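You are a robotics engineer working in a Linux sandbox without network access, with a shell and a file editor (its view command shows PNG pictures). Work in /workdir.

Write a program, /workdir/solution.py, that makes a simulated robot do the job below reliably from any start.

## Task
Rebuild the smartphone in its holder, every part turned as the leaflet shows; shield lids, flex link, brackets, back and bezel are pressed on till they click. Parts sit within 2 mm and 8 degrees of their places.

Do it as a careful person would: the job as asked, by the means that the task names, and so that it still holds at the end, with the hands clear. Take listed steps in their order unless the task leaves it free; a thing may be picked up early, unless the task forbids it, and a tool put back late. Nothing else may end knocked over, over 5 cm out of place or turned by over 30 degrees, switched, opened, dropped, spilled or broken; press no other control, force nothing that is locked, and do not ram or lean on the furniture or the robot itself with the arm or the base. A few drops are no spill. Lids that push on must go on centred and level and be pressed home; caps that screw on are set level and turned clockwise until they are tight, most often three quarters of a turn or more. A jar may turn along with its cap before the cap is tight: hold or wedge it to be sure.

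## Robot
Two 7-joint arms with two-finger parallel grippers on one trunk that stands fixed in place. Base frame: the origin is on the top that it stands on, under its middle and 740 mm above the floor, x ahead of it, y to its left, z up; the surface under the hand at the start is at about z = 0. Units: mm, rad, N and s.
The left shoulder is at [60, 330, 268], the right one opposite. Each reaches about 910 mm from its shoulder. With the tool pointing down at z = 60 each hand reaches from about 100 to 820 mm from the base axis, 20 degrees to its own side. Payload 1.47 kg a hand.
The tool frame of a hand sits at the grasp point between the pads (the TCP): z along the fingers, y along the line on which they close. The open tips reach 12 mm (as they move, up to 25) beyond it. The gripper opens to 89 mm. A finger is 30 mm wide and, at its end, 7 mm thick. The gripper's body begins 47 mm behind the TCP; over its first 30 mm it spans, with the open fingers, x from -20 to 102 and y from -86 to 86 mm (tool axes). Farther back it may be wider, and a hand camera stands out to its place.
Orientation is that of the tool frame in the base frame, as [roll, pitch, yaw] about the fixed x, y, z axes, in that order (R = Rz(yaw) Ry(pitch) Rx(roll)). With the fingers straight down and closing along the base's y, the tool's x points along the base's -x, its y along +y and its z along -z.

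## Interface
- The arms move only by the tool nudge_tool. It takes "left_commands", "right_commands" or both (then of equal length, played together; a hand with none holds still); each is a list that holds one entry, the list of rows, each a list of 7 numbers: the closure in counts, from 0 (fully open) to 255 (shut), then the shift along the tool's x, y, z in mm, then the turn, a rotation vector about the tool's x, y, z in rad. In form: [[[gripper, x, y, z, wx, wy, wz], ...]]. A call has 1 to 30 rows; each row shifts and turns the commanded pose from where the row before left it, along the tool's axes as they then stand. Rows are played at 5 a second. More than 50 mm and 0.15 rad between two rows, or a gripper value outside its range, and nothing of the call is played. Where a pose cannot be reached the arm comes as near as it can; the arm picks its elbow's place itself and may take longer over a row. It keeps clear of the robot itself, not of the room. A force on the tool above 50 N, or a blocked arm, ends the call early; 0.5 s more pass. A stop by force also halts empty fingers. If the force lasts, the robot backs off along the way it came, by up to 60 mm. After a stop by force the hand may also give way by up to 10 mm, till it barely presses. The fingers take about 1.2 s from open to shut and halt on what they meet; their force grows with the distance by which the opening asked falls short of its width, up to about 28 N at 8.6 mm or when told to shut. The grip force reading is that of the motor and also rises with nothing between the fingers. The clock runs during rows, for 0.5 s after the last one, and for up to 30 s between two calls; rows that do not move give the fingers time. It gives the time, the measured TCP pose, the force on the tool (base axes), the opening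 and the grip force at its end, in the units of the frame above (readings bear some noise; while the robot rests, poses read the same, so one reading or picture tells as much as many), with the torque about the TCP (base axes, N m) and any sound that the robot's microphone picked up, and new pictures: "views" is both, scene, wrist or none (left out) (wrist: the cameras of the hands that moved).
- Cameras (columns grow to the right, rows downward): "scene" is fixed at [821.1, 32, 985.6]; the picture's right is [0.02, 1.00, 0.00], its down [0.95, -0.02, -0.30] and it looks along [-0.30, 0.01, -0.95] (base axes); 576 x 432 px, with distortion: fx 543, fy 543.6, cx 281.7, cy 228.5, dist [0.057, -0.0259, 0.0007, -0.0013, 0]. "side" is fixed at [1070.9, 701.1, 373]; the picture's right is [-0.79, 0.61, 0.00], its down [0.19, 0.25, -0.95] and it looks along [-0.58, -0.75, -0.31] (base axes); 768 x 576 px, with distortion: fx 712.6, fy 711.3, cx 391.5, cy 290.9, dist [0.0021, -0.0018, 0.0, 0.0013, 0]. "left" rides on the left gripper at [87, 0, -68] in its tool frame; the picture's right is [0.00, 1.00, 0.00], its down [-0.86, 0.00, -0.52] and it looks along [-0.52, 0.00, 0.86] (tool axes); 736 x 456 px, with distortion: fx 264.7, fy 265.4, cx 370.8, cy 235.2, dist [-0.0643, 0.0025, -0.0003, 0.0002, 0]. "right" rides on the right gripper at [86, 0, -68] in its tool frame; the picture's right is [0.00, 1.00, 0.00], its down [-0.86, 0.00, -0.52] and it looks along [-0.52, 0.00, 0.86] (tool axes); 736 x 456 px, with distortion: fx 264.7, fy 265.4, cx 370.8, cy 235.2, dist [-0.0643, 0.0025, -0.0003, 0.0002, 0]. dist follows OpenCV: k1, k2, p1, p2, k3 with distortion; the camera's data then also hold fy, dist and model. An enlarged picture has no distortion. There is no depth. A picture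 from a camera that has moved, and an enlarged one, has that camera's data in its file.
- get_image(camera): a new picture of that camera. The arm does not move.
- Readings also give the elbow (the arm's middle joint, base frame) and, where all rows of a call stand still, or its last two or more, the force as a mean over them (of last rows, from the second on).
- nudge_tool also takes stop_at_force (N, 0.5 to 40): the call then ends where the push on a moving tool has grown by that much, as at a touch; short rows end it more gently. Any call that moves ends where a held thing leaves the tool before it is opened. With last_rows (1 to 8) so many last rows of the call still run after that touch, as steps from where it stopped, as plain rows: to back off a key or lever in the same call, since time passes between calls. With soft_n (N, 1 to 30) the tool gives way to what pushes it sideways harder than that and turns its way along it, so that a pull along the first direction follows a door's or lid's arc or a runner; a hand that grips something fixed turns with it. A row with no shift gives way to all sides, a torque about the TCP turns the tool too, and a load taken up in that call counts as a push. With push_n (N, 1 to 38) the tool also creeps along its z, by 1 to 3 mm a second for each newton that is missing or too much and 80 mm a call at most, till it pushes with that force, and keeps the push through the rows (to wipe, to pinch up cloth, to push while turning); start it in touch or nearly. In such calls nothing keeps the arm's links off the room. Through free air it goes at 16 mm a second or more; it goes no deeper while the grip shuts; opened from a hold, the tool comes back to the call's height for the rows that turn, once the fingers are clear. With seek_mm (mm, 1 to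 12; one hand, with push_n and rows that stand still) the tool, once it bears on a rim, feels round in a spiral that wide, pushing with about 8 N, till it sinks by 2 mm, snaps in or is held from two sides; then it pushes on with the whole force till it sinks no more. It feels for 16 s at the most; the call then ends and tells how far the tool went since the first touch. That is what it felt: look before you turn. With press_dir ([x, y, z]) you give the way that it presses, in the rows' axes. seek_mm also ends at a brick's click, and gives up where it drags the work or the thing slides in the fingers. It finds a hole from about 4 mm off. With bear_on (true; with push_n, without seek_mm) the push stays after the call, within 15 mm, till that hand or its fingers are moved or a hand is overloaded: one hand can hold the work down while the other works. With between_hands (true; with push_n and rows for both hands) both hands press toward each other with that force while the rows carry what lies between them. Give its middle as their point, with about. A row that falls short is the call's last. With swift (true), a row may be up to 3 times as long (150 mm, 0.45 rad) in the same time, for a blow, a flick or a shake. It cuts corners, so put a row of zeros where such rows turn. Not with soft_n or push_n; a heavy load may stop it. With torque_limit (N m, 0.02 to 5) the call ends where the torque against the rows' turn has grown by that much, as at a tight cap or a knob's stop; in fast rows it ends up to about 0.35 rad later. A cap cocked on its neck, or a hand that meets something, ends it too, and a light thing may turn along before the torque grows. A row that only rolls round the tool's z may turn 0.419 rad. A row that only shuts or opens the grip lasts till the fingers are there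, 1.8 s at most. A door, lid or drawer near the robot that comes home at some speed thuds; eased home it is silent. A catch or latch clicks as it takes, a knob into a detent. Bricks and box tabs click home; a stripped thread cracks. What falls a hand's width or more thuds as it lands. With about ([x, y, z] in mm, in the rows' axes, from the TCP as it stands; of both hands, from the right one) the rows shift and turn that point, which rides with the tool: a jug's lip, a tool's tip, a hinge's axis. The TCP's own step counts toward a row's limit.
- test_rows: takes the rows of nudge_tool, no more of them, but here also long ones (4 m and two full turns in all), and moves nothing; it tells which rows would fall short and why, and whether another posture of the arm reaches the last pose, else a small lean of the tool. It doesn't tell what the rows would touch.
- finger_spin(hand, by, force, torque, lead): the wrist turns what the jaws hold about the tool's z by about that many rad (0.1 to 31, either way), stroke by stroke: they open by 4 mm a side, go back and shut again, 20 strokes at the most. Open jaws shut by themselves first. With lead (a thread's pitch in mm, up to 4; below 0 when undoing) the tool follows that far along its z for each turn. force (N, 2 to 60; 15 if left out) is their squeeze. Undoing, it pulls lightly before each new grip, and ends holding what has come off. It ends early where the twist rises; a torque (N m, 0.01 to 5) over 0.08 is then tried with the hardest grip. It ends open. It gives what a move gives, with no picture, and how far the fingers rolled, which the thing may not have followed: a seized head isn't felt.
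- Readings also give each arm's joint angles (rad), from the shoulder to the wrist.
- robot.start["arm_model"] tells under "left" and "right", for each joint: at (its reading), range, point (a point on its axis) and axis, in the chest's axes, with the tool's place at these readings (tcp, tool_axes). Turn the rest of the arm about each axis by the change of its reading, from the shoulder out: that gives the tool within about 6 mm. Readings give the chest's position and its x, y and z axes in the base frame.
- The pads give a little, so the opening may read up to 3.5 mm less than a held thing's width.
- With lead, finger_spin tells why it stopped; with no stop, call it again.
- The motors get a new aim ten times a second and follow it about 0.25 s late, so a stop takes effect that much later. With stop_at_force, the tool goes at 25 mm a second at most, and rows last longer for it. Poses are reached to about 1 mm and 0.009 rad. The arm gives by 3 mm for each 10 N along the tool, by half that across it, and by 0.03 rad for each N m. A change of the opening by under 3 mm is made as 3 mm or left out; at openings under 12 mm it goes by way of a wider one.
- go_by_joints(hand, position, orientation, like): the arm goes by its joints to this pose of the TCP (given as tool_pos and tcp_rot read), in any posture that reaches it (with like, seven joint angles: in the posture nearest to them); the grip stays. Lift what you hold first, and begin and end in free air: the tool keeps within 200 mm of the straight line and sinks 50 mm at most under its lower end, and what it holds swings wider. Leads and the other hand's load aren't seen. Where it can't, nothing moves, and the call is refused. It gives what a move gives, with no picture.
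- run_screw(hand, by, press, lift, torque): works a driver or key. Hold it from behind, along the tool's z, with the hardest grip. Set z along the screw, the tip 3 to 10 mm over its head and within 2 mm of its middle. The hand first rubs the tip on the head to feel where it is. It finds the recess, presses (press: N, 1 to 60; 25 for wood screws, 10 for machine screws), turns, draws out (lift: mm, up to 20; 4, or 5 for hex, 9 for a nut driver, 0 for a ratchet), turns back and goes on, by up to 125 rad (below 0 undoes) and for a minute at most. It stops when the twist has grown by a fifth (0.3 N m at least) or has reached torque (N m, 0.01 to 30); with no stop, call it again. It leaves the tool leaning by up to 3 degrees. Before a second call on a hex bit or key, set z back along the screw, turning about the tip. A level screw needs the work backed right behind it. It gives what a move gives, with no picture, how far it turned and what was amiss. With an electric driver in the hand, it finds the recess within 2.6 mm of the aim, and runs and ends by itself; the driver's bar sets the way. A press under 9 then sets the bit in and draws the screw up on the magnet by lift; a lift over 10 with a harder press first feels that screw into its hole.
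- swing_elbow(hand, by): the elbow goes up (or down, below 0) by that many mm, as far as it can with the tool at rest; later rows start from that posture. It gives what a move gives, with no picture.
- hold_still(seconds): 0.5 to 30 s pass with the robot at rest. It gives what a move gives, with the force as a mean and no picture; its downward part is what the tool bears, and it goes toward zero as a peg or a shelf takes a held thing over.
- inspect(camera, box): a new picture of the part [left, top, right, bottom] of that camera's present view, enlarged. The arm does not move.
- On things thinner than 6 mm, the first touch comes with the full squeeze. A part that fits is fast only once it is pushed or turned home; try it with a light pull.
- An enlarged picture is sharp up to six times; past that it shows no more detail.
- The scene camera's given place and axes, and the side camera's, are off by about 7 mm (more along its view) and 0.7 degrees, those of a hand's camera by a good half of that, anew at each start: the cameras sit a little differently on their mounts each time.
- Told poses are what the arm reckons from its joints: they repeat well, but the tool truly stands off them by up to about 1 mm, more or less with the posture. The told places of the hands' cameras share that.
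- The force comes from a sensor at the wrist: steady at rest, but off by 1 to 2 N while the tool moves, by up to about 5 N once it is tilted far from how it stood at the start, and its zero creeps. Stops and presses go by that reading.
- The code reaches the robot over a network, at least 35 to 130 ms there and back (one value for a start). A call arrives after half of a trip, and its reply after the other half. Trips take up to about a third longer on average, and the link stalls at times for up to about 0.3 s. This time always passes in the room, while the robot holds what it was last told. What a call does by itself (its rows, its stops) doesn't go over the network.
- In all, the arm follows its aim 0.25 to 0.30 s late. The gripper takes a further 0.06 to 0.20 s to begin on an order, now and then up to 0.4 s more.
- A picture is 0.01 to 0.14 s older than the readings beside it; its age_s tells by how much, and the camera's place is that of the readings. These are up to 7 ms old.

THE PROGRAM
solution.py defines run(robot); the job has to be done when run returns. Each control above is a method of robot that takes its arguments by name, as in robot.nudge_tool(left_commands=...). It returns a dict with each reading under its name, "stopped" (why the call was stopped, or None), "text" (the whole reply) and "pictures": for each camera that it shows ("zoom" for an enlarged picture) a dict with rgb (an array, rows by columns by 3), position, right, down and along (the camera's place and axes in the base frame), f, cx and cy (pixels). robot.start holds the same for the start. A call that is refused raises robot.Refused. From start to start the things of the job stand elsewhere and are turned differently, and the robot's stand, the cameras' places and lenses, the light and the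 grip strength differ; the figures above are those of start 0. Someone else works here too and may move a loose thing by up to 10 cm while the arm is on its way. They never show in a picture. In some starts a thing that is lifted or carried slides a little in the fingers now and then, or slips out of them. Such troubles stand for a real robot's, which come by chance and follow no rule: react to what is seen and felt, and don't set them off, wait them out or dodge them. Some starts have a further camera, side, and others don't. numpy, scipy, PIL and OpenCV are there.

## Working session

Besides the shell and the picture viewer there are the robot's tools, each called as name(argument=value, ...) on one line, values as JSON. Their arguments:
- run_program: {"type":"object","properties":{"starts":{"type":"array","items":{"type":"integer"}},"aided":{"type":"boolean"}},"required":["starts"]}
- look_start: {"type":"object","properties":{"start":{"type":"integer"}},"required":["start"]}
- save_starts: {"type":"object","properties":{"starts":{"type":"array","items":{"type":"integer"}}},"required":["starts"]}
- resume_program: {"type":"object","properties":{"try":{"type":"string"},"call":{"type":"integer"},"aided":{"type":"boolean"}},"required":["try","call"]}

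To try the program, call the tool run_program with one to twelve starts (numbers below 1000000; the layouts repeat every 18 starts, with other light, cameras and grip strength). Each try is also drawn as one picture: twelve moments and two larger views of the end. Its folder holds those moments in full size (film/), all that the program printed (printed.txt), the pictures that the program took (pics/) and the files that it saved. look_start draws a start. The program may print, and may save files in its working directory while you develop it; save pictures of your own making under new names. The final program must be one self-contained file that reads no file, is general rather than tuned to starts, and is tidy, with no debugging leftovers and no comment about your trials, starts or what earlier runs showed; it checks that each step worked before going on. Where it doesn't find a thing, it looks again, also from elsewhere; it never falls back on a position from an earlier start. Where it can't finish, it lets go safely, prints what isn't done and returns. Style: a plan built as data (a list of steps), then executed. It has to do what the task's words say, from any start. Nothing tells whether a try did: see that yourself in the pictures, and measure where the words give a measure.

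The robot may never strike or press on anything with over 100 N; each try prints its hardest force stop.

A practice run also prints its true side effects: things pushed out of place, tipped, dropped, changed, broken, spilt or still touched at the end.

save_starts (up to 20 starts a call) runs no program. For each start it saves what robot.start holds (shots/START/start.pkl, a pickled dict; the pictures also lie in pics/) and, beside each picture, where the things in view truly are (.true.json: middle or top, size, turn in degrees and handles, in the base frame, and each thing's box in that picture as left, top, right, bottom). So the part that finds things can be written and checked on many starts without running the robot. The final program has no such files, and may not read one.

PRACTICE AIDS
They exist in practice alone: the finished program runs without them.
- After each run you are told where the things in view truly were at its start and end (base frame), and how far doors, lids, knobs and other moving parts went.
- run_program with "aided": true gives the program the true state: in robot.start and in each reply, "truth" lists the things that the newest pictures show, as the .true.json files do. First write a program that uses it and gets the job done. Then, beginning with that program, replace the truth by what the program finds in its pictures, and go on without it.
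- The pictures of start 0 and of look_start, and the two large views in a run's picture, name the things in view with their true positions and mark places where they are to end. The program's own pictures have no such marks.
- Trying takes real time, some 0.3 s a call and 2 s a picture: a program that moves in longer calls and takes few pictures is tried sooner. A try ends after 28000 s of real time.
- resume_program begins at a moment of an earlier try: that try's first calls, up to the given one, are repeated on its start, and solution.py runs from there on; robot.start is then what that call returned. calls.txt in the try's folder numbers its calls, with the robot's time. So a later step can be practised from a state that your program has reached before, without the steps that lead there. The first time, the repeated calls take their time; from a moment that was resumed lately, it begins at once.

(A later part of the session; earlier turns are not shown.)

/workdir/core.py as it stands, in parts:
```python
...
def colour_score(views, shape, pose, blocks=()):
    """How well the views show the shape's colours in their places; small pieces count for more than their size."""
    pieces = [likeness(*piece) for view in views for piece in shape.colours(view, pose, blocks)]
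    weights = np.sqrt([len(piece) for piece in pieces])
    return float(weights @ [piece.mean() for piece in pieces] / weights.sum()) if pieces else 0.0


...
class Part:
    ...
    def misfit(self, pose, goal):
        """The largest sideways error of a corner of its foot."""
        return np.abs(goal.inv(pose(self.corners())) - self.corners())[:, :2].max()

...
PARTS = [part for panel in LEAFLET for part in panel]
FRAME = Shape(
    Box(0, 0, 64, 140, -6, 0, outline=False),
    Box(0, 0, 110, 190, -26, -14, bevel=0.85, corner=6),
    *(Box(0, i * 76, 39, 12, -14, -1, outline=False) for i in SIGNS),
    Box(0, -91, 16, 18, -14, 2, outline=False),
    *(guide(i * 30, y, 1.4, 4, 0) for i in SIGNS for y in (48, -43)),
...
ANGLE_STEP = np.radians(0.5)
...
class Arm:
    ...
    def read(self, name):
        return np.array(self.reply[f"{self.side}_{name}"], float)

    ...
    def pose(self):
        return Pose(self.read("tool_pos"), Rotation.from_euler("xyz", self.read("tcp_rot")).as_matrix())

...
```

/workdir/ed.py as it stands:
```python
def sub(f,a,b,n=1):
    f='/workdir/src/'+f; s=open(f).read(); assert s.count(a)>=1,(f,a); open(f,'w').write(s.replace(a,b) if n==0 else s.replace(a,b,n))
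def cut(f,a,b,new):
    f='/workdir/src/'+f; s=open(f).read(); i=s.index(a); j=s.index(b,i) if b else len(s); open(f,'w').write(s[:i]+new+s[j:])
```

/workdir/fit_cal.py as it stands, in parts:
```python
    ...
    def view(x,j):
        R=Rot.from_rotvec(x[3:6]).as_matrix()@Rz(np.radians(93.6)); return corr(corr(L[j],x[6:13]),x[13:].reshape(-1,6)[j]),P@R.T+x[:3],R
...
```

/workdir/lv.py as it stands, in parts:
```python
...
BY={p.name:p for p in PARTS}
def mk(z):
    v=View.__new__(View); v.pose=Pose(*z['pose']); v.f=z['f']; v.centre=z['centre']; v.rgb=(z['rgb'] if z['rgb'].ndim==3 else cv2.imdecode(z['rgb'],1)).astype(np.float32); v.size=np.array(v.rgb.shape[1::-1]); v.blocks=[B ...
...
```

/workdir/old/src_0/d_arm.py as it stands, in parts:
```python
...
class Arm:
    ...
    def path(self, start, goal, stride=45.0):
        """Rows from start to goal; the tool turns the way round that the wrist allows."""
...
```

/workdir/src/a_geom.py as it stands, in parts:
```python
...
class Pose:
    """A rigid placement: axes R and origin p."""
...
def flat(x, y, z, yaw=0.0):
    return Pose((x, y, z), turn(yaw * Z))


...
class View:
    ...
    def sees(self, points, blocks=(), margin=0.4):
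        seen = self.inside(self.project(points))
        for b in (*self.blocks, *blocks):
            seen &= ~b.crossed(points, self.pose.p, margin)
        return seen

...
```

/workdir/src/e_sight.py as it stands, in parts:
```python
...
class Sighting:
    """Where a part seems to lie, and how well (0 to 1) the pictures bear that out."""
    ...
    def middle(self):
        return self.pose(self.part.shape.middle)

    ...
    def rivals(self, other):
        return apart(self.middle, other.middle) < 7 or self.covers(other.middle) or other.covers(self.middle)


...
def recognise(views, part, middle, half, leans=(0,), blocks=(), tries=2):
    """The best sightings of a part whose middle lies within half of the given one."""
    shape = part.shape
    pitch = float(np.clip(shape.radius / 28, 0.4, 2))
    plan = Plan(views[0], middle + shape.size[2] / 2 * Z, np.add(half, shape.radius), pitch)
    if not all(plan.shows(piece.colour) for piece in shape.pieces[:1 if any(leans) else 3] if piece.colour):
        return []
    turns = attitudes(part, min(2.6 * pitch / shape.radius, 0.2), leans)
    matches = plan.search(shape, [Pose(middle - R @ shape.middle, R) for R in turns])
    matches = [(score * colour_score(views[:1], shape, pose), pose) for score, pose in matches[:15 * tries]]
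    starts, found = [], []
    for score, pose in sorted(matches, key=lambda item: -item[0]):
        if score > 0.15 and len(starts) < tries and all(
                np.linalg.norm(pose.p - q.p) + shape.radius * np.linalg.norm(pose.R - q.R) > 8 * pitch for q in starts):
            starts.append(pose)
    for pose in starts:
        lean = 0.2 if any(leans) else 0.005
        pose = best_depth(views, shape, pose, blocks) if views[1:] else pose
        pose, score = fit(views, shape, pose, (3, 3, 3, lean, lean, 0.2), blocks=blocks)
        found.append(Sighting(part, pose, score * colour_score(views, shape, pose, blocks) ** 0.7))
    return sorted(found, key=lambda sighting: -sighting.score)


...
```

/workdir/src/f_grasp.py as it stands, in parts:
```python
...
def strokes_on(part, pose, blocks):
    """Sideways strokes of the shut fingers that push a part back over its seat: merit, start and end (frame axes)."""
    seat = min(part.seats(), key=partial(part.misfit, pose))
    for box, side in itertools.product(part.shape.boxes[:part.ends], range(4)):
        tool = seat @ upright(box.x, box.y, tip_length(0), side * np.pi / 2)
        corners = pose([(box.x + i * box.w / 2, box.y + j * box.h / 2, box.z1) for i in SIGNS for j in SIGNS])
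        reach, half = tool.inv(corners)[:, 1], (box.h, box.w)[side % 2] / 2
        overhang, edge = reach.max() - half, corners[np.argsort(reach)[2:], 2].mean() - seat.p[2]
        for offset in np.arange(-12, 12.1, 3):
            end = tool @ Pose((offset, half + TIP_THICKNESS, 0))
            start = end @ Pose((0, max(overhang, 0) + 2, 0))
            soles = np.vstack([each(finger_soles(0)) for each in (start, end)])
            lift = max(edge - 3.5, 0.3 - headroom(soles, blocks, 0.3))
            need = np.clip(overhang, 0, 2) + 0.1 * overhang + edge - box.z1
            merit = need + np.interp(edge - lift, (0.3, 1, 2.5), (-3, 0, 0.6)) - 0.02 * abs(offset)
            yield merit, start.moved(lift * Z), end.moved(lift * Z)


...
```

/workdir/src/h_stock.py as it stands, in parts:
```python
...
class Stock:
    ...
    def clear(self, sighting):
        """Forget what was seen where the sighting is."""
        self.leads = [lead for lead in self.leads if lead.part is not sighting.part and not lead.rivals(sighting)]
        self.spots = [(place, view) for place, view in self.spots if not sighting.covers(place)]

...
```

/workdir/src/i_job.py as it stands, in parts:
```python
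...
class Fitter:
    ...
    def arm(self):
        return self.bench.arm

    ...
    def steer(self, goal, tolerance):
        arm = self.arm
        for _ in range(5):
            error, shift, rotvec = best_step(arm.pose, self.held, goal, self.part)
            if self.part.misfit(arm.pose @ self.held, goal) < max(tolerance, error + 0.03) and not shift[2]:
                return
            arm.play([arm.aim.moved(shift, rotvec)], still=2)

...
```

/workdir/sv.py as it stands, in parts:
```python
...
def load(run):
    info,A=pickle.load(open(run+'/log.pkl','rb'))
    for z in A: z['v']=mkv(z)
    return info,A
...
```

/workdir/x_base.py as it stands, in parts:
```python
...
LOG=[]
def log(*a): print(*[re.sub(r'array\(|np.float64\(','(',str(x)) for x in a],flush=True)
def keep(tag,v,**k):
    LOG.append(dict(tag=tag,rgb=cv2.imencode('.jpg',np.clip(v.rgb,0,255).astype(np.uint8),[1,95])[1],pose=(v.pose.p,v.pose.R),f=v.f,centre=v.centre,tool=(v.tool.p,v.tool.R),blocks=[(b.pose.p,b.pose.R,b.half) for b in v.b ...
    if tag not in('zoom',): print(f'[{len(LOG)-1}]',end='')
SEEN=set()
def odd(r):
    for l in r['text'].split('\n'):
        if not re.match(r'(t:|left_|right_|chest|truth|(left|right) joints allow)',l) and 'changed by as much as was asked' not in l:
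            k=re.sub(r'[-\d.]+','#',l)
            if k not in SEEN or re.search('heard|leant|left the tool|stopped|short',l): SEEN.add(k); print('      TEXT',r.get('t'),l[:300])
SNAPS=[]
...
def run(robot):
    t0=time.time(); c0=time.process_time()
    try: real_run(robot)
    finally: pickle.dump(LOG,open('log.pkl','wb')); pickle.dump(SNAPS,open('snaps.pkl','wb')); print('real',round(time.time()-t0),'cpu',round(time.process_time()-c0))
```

```bash
cd /workdir; sed -n 75,150p runs/036_start19/printed.txt | cut -c1-230
```

```text
== small shield lid 1178.7
[16]survey 0.31550000162004815 4 [('silver br', ([515.,  59.]), 0.47), ('small shi', ([705., -81.]), 0.37), ('flex link', ([434.,  60.]), 0.34), ('back', ([484.,  -0.]), 0.33)]
[20][21]  close small shield lid [705.51 -81.44  14.5 ] []
[22]  close small shield lid [705.51 -81.44  14.5 ] [('small shi', ([711.2 , -74.33,  10.85]), 88, (0.16))]
[23][24]  close small shield lid [717.92  40.6   14.93] [('small shi', ([720.83,  45.54,  28.14]), 0, (0.16))]
[25]  close small shield lid [717.92  40.6   14.93] [('small shi', ([712.05,  43.55,   4.09]), 90, (0.3))]
[26][27]  close small shield lid [707.85  32.84  14.68] [('small shi', ([715.48,  44.23,  -0.5 ]), 0, (0.31))]
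[28]  close small shield lid [707.85  32.84  14.68] [('small shi', ([715.53,  44.07,   0.97]), 177, (0.29))]
[29][30][31]  close small shield lid [499.03  23.01  34.26] [('small shi', ([516.21,  22.74,  33.22]), 0, (0.2))]
[32]  close small shield lid [499.03  23.01  34.26] [('small shi', ([519.52,  22.46,  35.06]), 0, (0.14))]
[33][34]  close small shield lid [547.84 -21.08  17.91] [('small shi', ([560.49, -12.58,  27.1 ]), 0, (0.0))]
[35]  close small shield lid [547.84 -21.08  17.91] [('small shi', ([561.41, -12.63,  26.61]), 17, (0.67))]
   frame [ 0.28 -0.24  0.04] -0.17 0.87
   frame [ 0.4  -0.18  0.04] 0.13 0.77
   frame [0.09 0.07 0.05] 0.15 0.88
  on frame [ -27.1  -114.58   -6.38] [-0.9 17.2  0.1] 1.0
 choose right cost 13.42 0.05 w 11 tool [-7.09 -0.37 24.47] [-177.1   -0.2  -26.7] seat False lift 0.0 0.0 pitch 0.0
[36][37]  refit [0. 0. 0.] 0.0
SETBACK it is no longer there
== small shield lid 1278.4
[38][39]  close small shield lid [561.41 -12.63  26.61] [('small shi', ([561.46, -12.43,  28.65]), 0, (0.16))]
[40]  close small shield lid [561.41 -12.63  26.61] [('small shi', ([561.7 , -13.29,  25.39]), 37, (0.66))]
   frame [-0.6  -0.37  0.02] 0.06 0.77
   frame [0.31 0.13 0.04] 0.02 0.74
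   frame [ 0.23 -0.29  0.05] 0.11 0.82
  on frame [ -28.19 -114.89   -7.41] [-2.7 36.5 -1. ] 1.0
 choose right cost 12.38 0.15 w 11 tool [-13.93  -1.14  20.33] [-168.4   -1.3  -55.5] seat False lift 0.0 0.0 pitch 0.0
[41][42]  refit [-0.13  0.15 -0.  ] 1.0
  above wanted 10.56
SETBACK the fingers met something
== small shield lid 1299.4
[43][44]  close small shield lid [561.7  -13.29  25.39] [('small shi', ([561.29, -12.5 ,  28.89]), 0, (0.0))]
[45]  close small shield lid [561.7  -13.29  25.39] [('small shi', ([561.6 , -12.74,  25.91]), 38, (0.16))]
[46][47][48]  close small shield lid [503.32  24.74  19.17] [('small shi', ([517.57,  21.65,  24.77]), 0, (0.0))]
[49]  close small shield lid [503.32  24.74  19.17] [('small shi', ([517.5 ,  21.67,  25.47]), 0, (0.0))]
[50][51]  close small shield lid [540.96 -20.77  33.5 ] []
[52]  close small shield lid [540.96 -20.77  33.5 ] [('small shi', ([548.72,  -4.5 ,  32.54]), 177, (-0.03))]
[53][54]  close small shield lid [540.72  19.22  34.23] []
[55]  close small shield lid [540.72  19.22  34.23] [('small shi', ([542.46,  19.34,  34.67]), 91, (0.21))]
[56][57]  close small shield lid [705.25 -81.36  14.84] [('small shi', ([718.25, -94.46,   0.02]), 0, (0.08))]
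[58]  close small shield lid [705.25 -81.36  14.84] [('small shi', ([711.  , -75.69,  10.69]), 91, (0.18))]
[59][60]  close small shield lid [709.86  40.64  14.73] [('small shi', ([715.89,  49.78,   8.3 ]), 0, (0.27))]
[61]  close small shield lid [709.86  40.64  14.73] [('small shi', ([711.61,  20.46,   6.41]), 91, (0.25))]
[62][63]  close small shield lid [717.62  40.54  15.32] [('small shi', ([719.54,  47.92,  26.45]), 0, (0.29))]
[64]  close small shield lid [717.62  40.54  15.32] [('small shi', ([712.08,  49.57,   3.7 ]), 94, (0.34))]
[65]survey -13.289082484648182 5 [('black bra', ([421.,   4.]), 0.52), ('silver br', ([426.,  59.]), 0.42), ('flex link', ([ 285., -114.]), 0.38), ('small shi', ([705., -91.]), 0.37)]
[68][69]  close small shield lid [705.53 -91.4   15.11] [('small shi', ([ 716.82, -101.77,   18.43]), 0, (0.1))]
[70]  close small shield lid [705.53 -91.4   15.11] [('small shi', ([711.17, -84.03,  11.36]), 86, (0.15))]
[71][72]  close small shield lid [705.68 -75.03  14.83] [('small shi', ([717.46, -86.46,  -1.71]), 0, (0.14))]
[73]  close small shield lid [705.68 -75.03  14.83] [('small shi', ([711.06, -69.16,  11.15]), 92, (0.19))]
[74][75]  close small shield lid [709.66  30.12  14.79] [('small shi', ([715.61,  36.82,  -2.18]), 0, (0.28))]
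[76]  close small shield lid [709.66  30.12  14.79] [('small shi', ([715.75,  42.22,  -0.15]), 167, (0.27))]
[77]survey -110 15 [('small shi', ([ 610., -190.]), 0.92), ('large shi', ([ 611., -130.]), 0.9), ('black bra', ([421.,   4.]), 0.52)]
[82][83]  close small shield lid [ 610.13 -190.18   14.89] [('small shi', ([ 610.  , -190.39,   14.52]), 0, (0.83))]
 choose right cost 2.26 2.26 w 15 tool [-0.   -4.5  24.84] [ 127.3 -127.3   -0. ] seat True lift 2.2 -inf pitch 0.0
[84][85]  refit [-0.27  0.05  0.  ] 1.0
  touch True 0.61 [-0.9  0.1  2.5]
  depth error -0.1
[86]  refit [ 0.26 -0.01 -0.  ] 1.0
  shut 14.8 16.5 [ 0.1  0.5 -0.3]
[87]  held [-0.07  0.25 -0.  ] [-0.27 -0.15 -0.07] 1.0 14.8
[88]  held [ 0.03 -0.02 -0.  ] [-0.08 -0.37  0.01] 0.94 14.8
   frame [-0.92  0.72  0.09] -0.25 0.91
[89]  steered [0.71 0.4  4.02] [ 0.4  0.7 -0.3]
     down [0.64 0.09 1.22] 0.67 2.1
   frame [0.4 0.  0.1] 0.04 0.81
[90]   frame [-0.1  -0.04 -0.01] -0.17 0.83
[91]  seat small shield lid [-0.02  0.29  1.76] [ 0.8  0.5 -0.1] 1.24 0.91
     touch 1.45 [ 0.  -0.4  2.8]
      TEXT 1500.0 heard: snap
     press 0.52 [-1.3 -1.4  9.7] True 
== large shield lid 1501.0
[92][93]  close large shield lid [ 610.88 -130.34   12.4 ] [('large shi', ([ 610.11, -130.18,   15.09]), 0, (0.73))]
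 choose right cost 2.31 2.31 w 20 tool [-0.   -6.   24.85] [ 127.3 -127.3   -0. ] seat True lift 2.2 -inf pitch 0.0
[94][95]  refit [ 0.04 -0.17 -0.  ] 0.9
  touch True 0.13 [-1.1  0.   2.3]
```

```bash
cd /workdir; grep -h "survey" runs/029_start19/printed.txt | cut -c1-420; python - <<'E'
import pickle
for s in pickle.load(open('/workdir/runs/029_start19/snaps.pkl','rb'))[:22]:
    print(s['t'],s['part'],[(round(p[0][0]),round(p[0][1]),round(sc,2)) for n,p,sc in s['leads'] if n=='small shield lid'])
E
```

```text
[2]survey 110 12 [('ringer', ([633.,   9.]), 0.99), ('silver br', ([465., 140.]), 0.97), ('black bra', ([400., 140.]), 0.95), ('charging ', ([545., 140.]), 0.85), ('wide came', ([643.,  86.]), 0.85), ('flex link', ([480., 210.]), 0.83), ('vibration', ([582., 211.]), 0.82), ('large shi', ([604., 139.]), 0.42), ('small shi', ([705.,  -1.]), 0.37)]
[7]survey 330 18 [('back', ([455., 320.]), 0.92), ('bezel', ([596., 330.]), 0.77), ('small shi', ([706., 398.]), 0.38), ('main boar', ([713., 362.]), 0.37), ('front cam', ([602., 261.]), 0.35)]
[11]survey 550 26 [('small shi', ([499., 652.]), 0.38), ('main boar', ([714., 522.]), 0.37)]
[17]survey -110 41 [('large shi', ([ 611., -131.]), 0.99), ('headphone', ([659., -51.]), 0.99), ('small shi', ([ 610., -191.]), 0.96), ('main came', ([ 628., -170.]), 0.91), ('main boar', ([ 530., -170.]), 0.77), ('earpiece', ([ 443., -206.]), 0.6), ('battery', ([501., -10.]), 0.5)]
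[23]survey -330 53 [('fingerpri', ([ 622., -347.]), 0.99), ('front cam', ([ 615., -265.]), 0.97), ('battery', ([ 565., -270.]), 0.79), ('antenna', ([ 676., -223.]), 0.33)]
[28]survey -550 65 []
1074.0 battery []
```

```bash
cd /workdir; cat > e1.py <<'E'
from ed import *
sub('h_stock.py','if lead.part is not sighting.part and not lead.rivals(sighting)]','if not lead.rivals(sighting)]')
sub('f_grasp.py','lift = max(edge - 3.5,','lift = max(edge - 4.5,')
sub('f_grasp.py','(0.3, 1, 2.5), (-3, 0, 0.6)','(0.3, 1, 3.5), (-3, 0, 0.8)')
sub('e_sight.py','''        found.append(Sighting(part, pose, score * colour_score(views, shape, pose, blocks) ** 0.7))
''','''        shown = max(view.sees(pose(shape.point), blocks, 0).mean() for view in views)
        found.append(Sighting(part, pose, score * min(1, shown / 0.55) * colour_score(views, shape, pose, blocks) ** 0.7))
''')
sub('i_job.py','''            if self.part.misfit(arm.pose @ self.held, goal) < max(''','''            log('     steer', round(self.part.misfit(arm.pose @ self.held, goal), 2), round(error, 2), shift, np.round(rotvec / ANGLE_STEP))  # DEV
            if self.part.misfit(arm.pose @ self.held, goal) < max(''')
E
python e1.py
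python - <<'E'
s=open('/workdir/x_base.py').read()
s=s.replace("def log(*a): print(*[re.sub(r'array\\(|np.float64\\(','(',str(x)) for x in a],flush=True)","OUT=[]\ndef say(*a,**k):\n    if not OUT: OUT.append(open('log.txt','w'))\n    print(*a,**k,file=OUT[0],flush=True)\nBACKS=[]\ndef log(*a):\n    if 'SETBACK' in str(a[0]) or a[0]=='DROP': BACKS.append((SNAPS[-1]['part'][:8] if SNAPS else '')+':'+str(a[1])[-22:])\n    say(*[re.sub(r'array\\(|np.float64\\(','(',str(x)) for x in a])")
s=s.replace("print(f'[{len(LOG)-1}]',end='')","say(f'[{len(LOG)-1}]',end='')").replace("print('      TEXT'","say('      TEXT'")
s=s.replace("print('real',round(time.time()-t0),'cpu',round(time.process_time()-c0))","print('real',round(time.time()-t0),'cpu',round(time.process_time()-c0),len(BACKS),'setbacks',*BACKS[:6],sep=' | ')")
open('/workdir/x_base.py','w').write(s)
E
head -20 x_base.py | cut -c1-150
sh b.sh x_none.py; python - <<'E'
import sys; sys.path.insert(0,'/workdir')
import os; os.chdir('/workdir')
from lv import *
A=pickle.load(open('runs/036_start19/log.pkl','rb'))
F=flat(485,0,30.4,np.pi/2)
seated=PARTS[:12]
blocks=FRAME.blocks(F)+[b for p in seated for b in p.shape.blocks(F@Pose(p.seat))]
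for idx,pl,name in (((33,34,35),(547.84,-21.08,17.91),'small shield lid'),((0,1),(499.6,-6.6,33),'battery')):
    vs=[mk(A[i]) for i in idx]; bl=blocks if name!='battery' else FRAME.blocks(F)+[b for p in PARTS[:11] for b in p.shape.blocks(F@Pose(p.seat))]
    for lean in (0,.3):
        print(name,lean,[(s.middle.round(1),round(s.score,2)) for s in recognise(vs,BY[name],np.array(pl),14,(lean,),bl)])
E
```

```text
import pickle,time,sys,re
np.set_printoptions(precision=2,suppress=True,linewidth=200)
def fmt(p): return f'{p.p} {np.degrees(rotvec_of(p.R)).round(1)}'
LOG=[]
OUT=[]
def say(*a,**k):
    if not OUT: OUT.append(open('log.txt','w'))
    print(*a,**k,file=OUT[0],flush=True)
BACKS=[]
def log(*a):
    if 'SETBACK' in str(a[0]) or a[0]=='DROP': BACKS.append((SNAPS[-1]['part'][:8] if SNAPS else '')+':'+str(a[1])[-22:])
    say(*[re.sub(r'array\(|np.float64\(','(',str(x)) for x in a])
def keep(tag,v,**k):
    LOG.append(dict(tag=tag,rgb=cv2.imencode('.jpg',np.clip(v.rgb,0,255).astype(np.uint8),[1,95])[1],pose=(v.pose.p,v.pose.R),f=v.f,centre=v.centre,to
    if tag not in('zoom',): say(f'[{len(LOG)-1}]',end='')
SEEN=set()
def odd(r):
    for l in r['text'].split('\n'):
small shield lid 0 [(array([560.5, -12.6,  27.6]), np.float64(0.0)), (array([560.5, -12.6,  27.6]), np.float64(0.0))]
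small shield lid 0.3 [(array([561.4, -12.6,  30.1]), 0.27), (array([561.4, -12.6,  27.7]), np.float64(0.11))]
battery 0 [(array([500.3,  -8.5,  31.9]), 0.75), (array([499.8,  -8.2,  34.3]), 0.44)]
battery 0.3 [(array([500.3,  -8.5,  32. ]), 0.89), (array([500.1,  -7.8,  37.5]), 0.5)]
```

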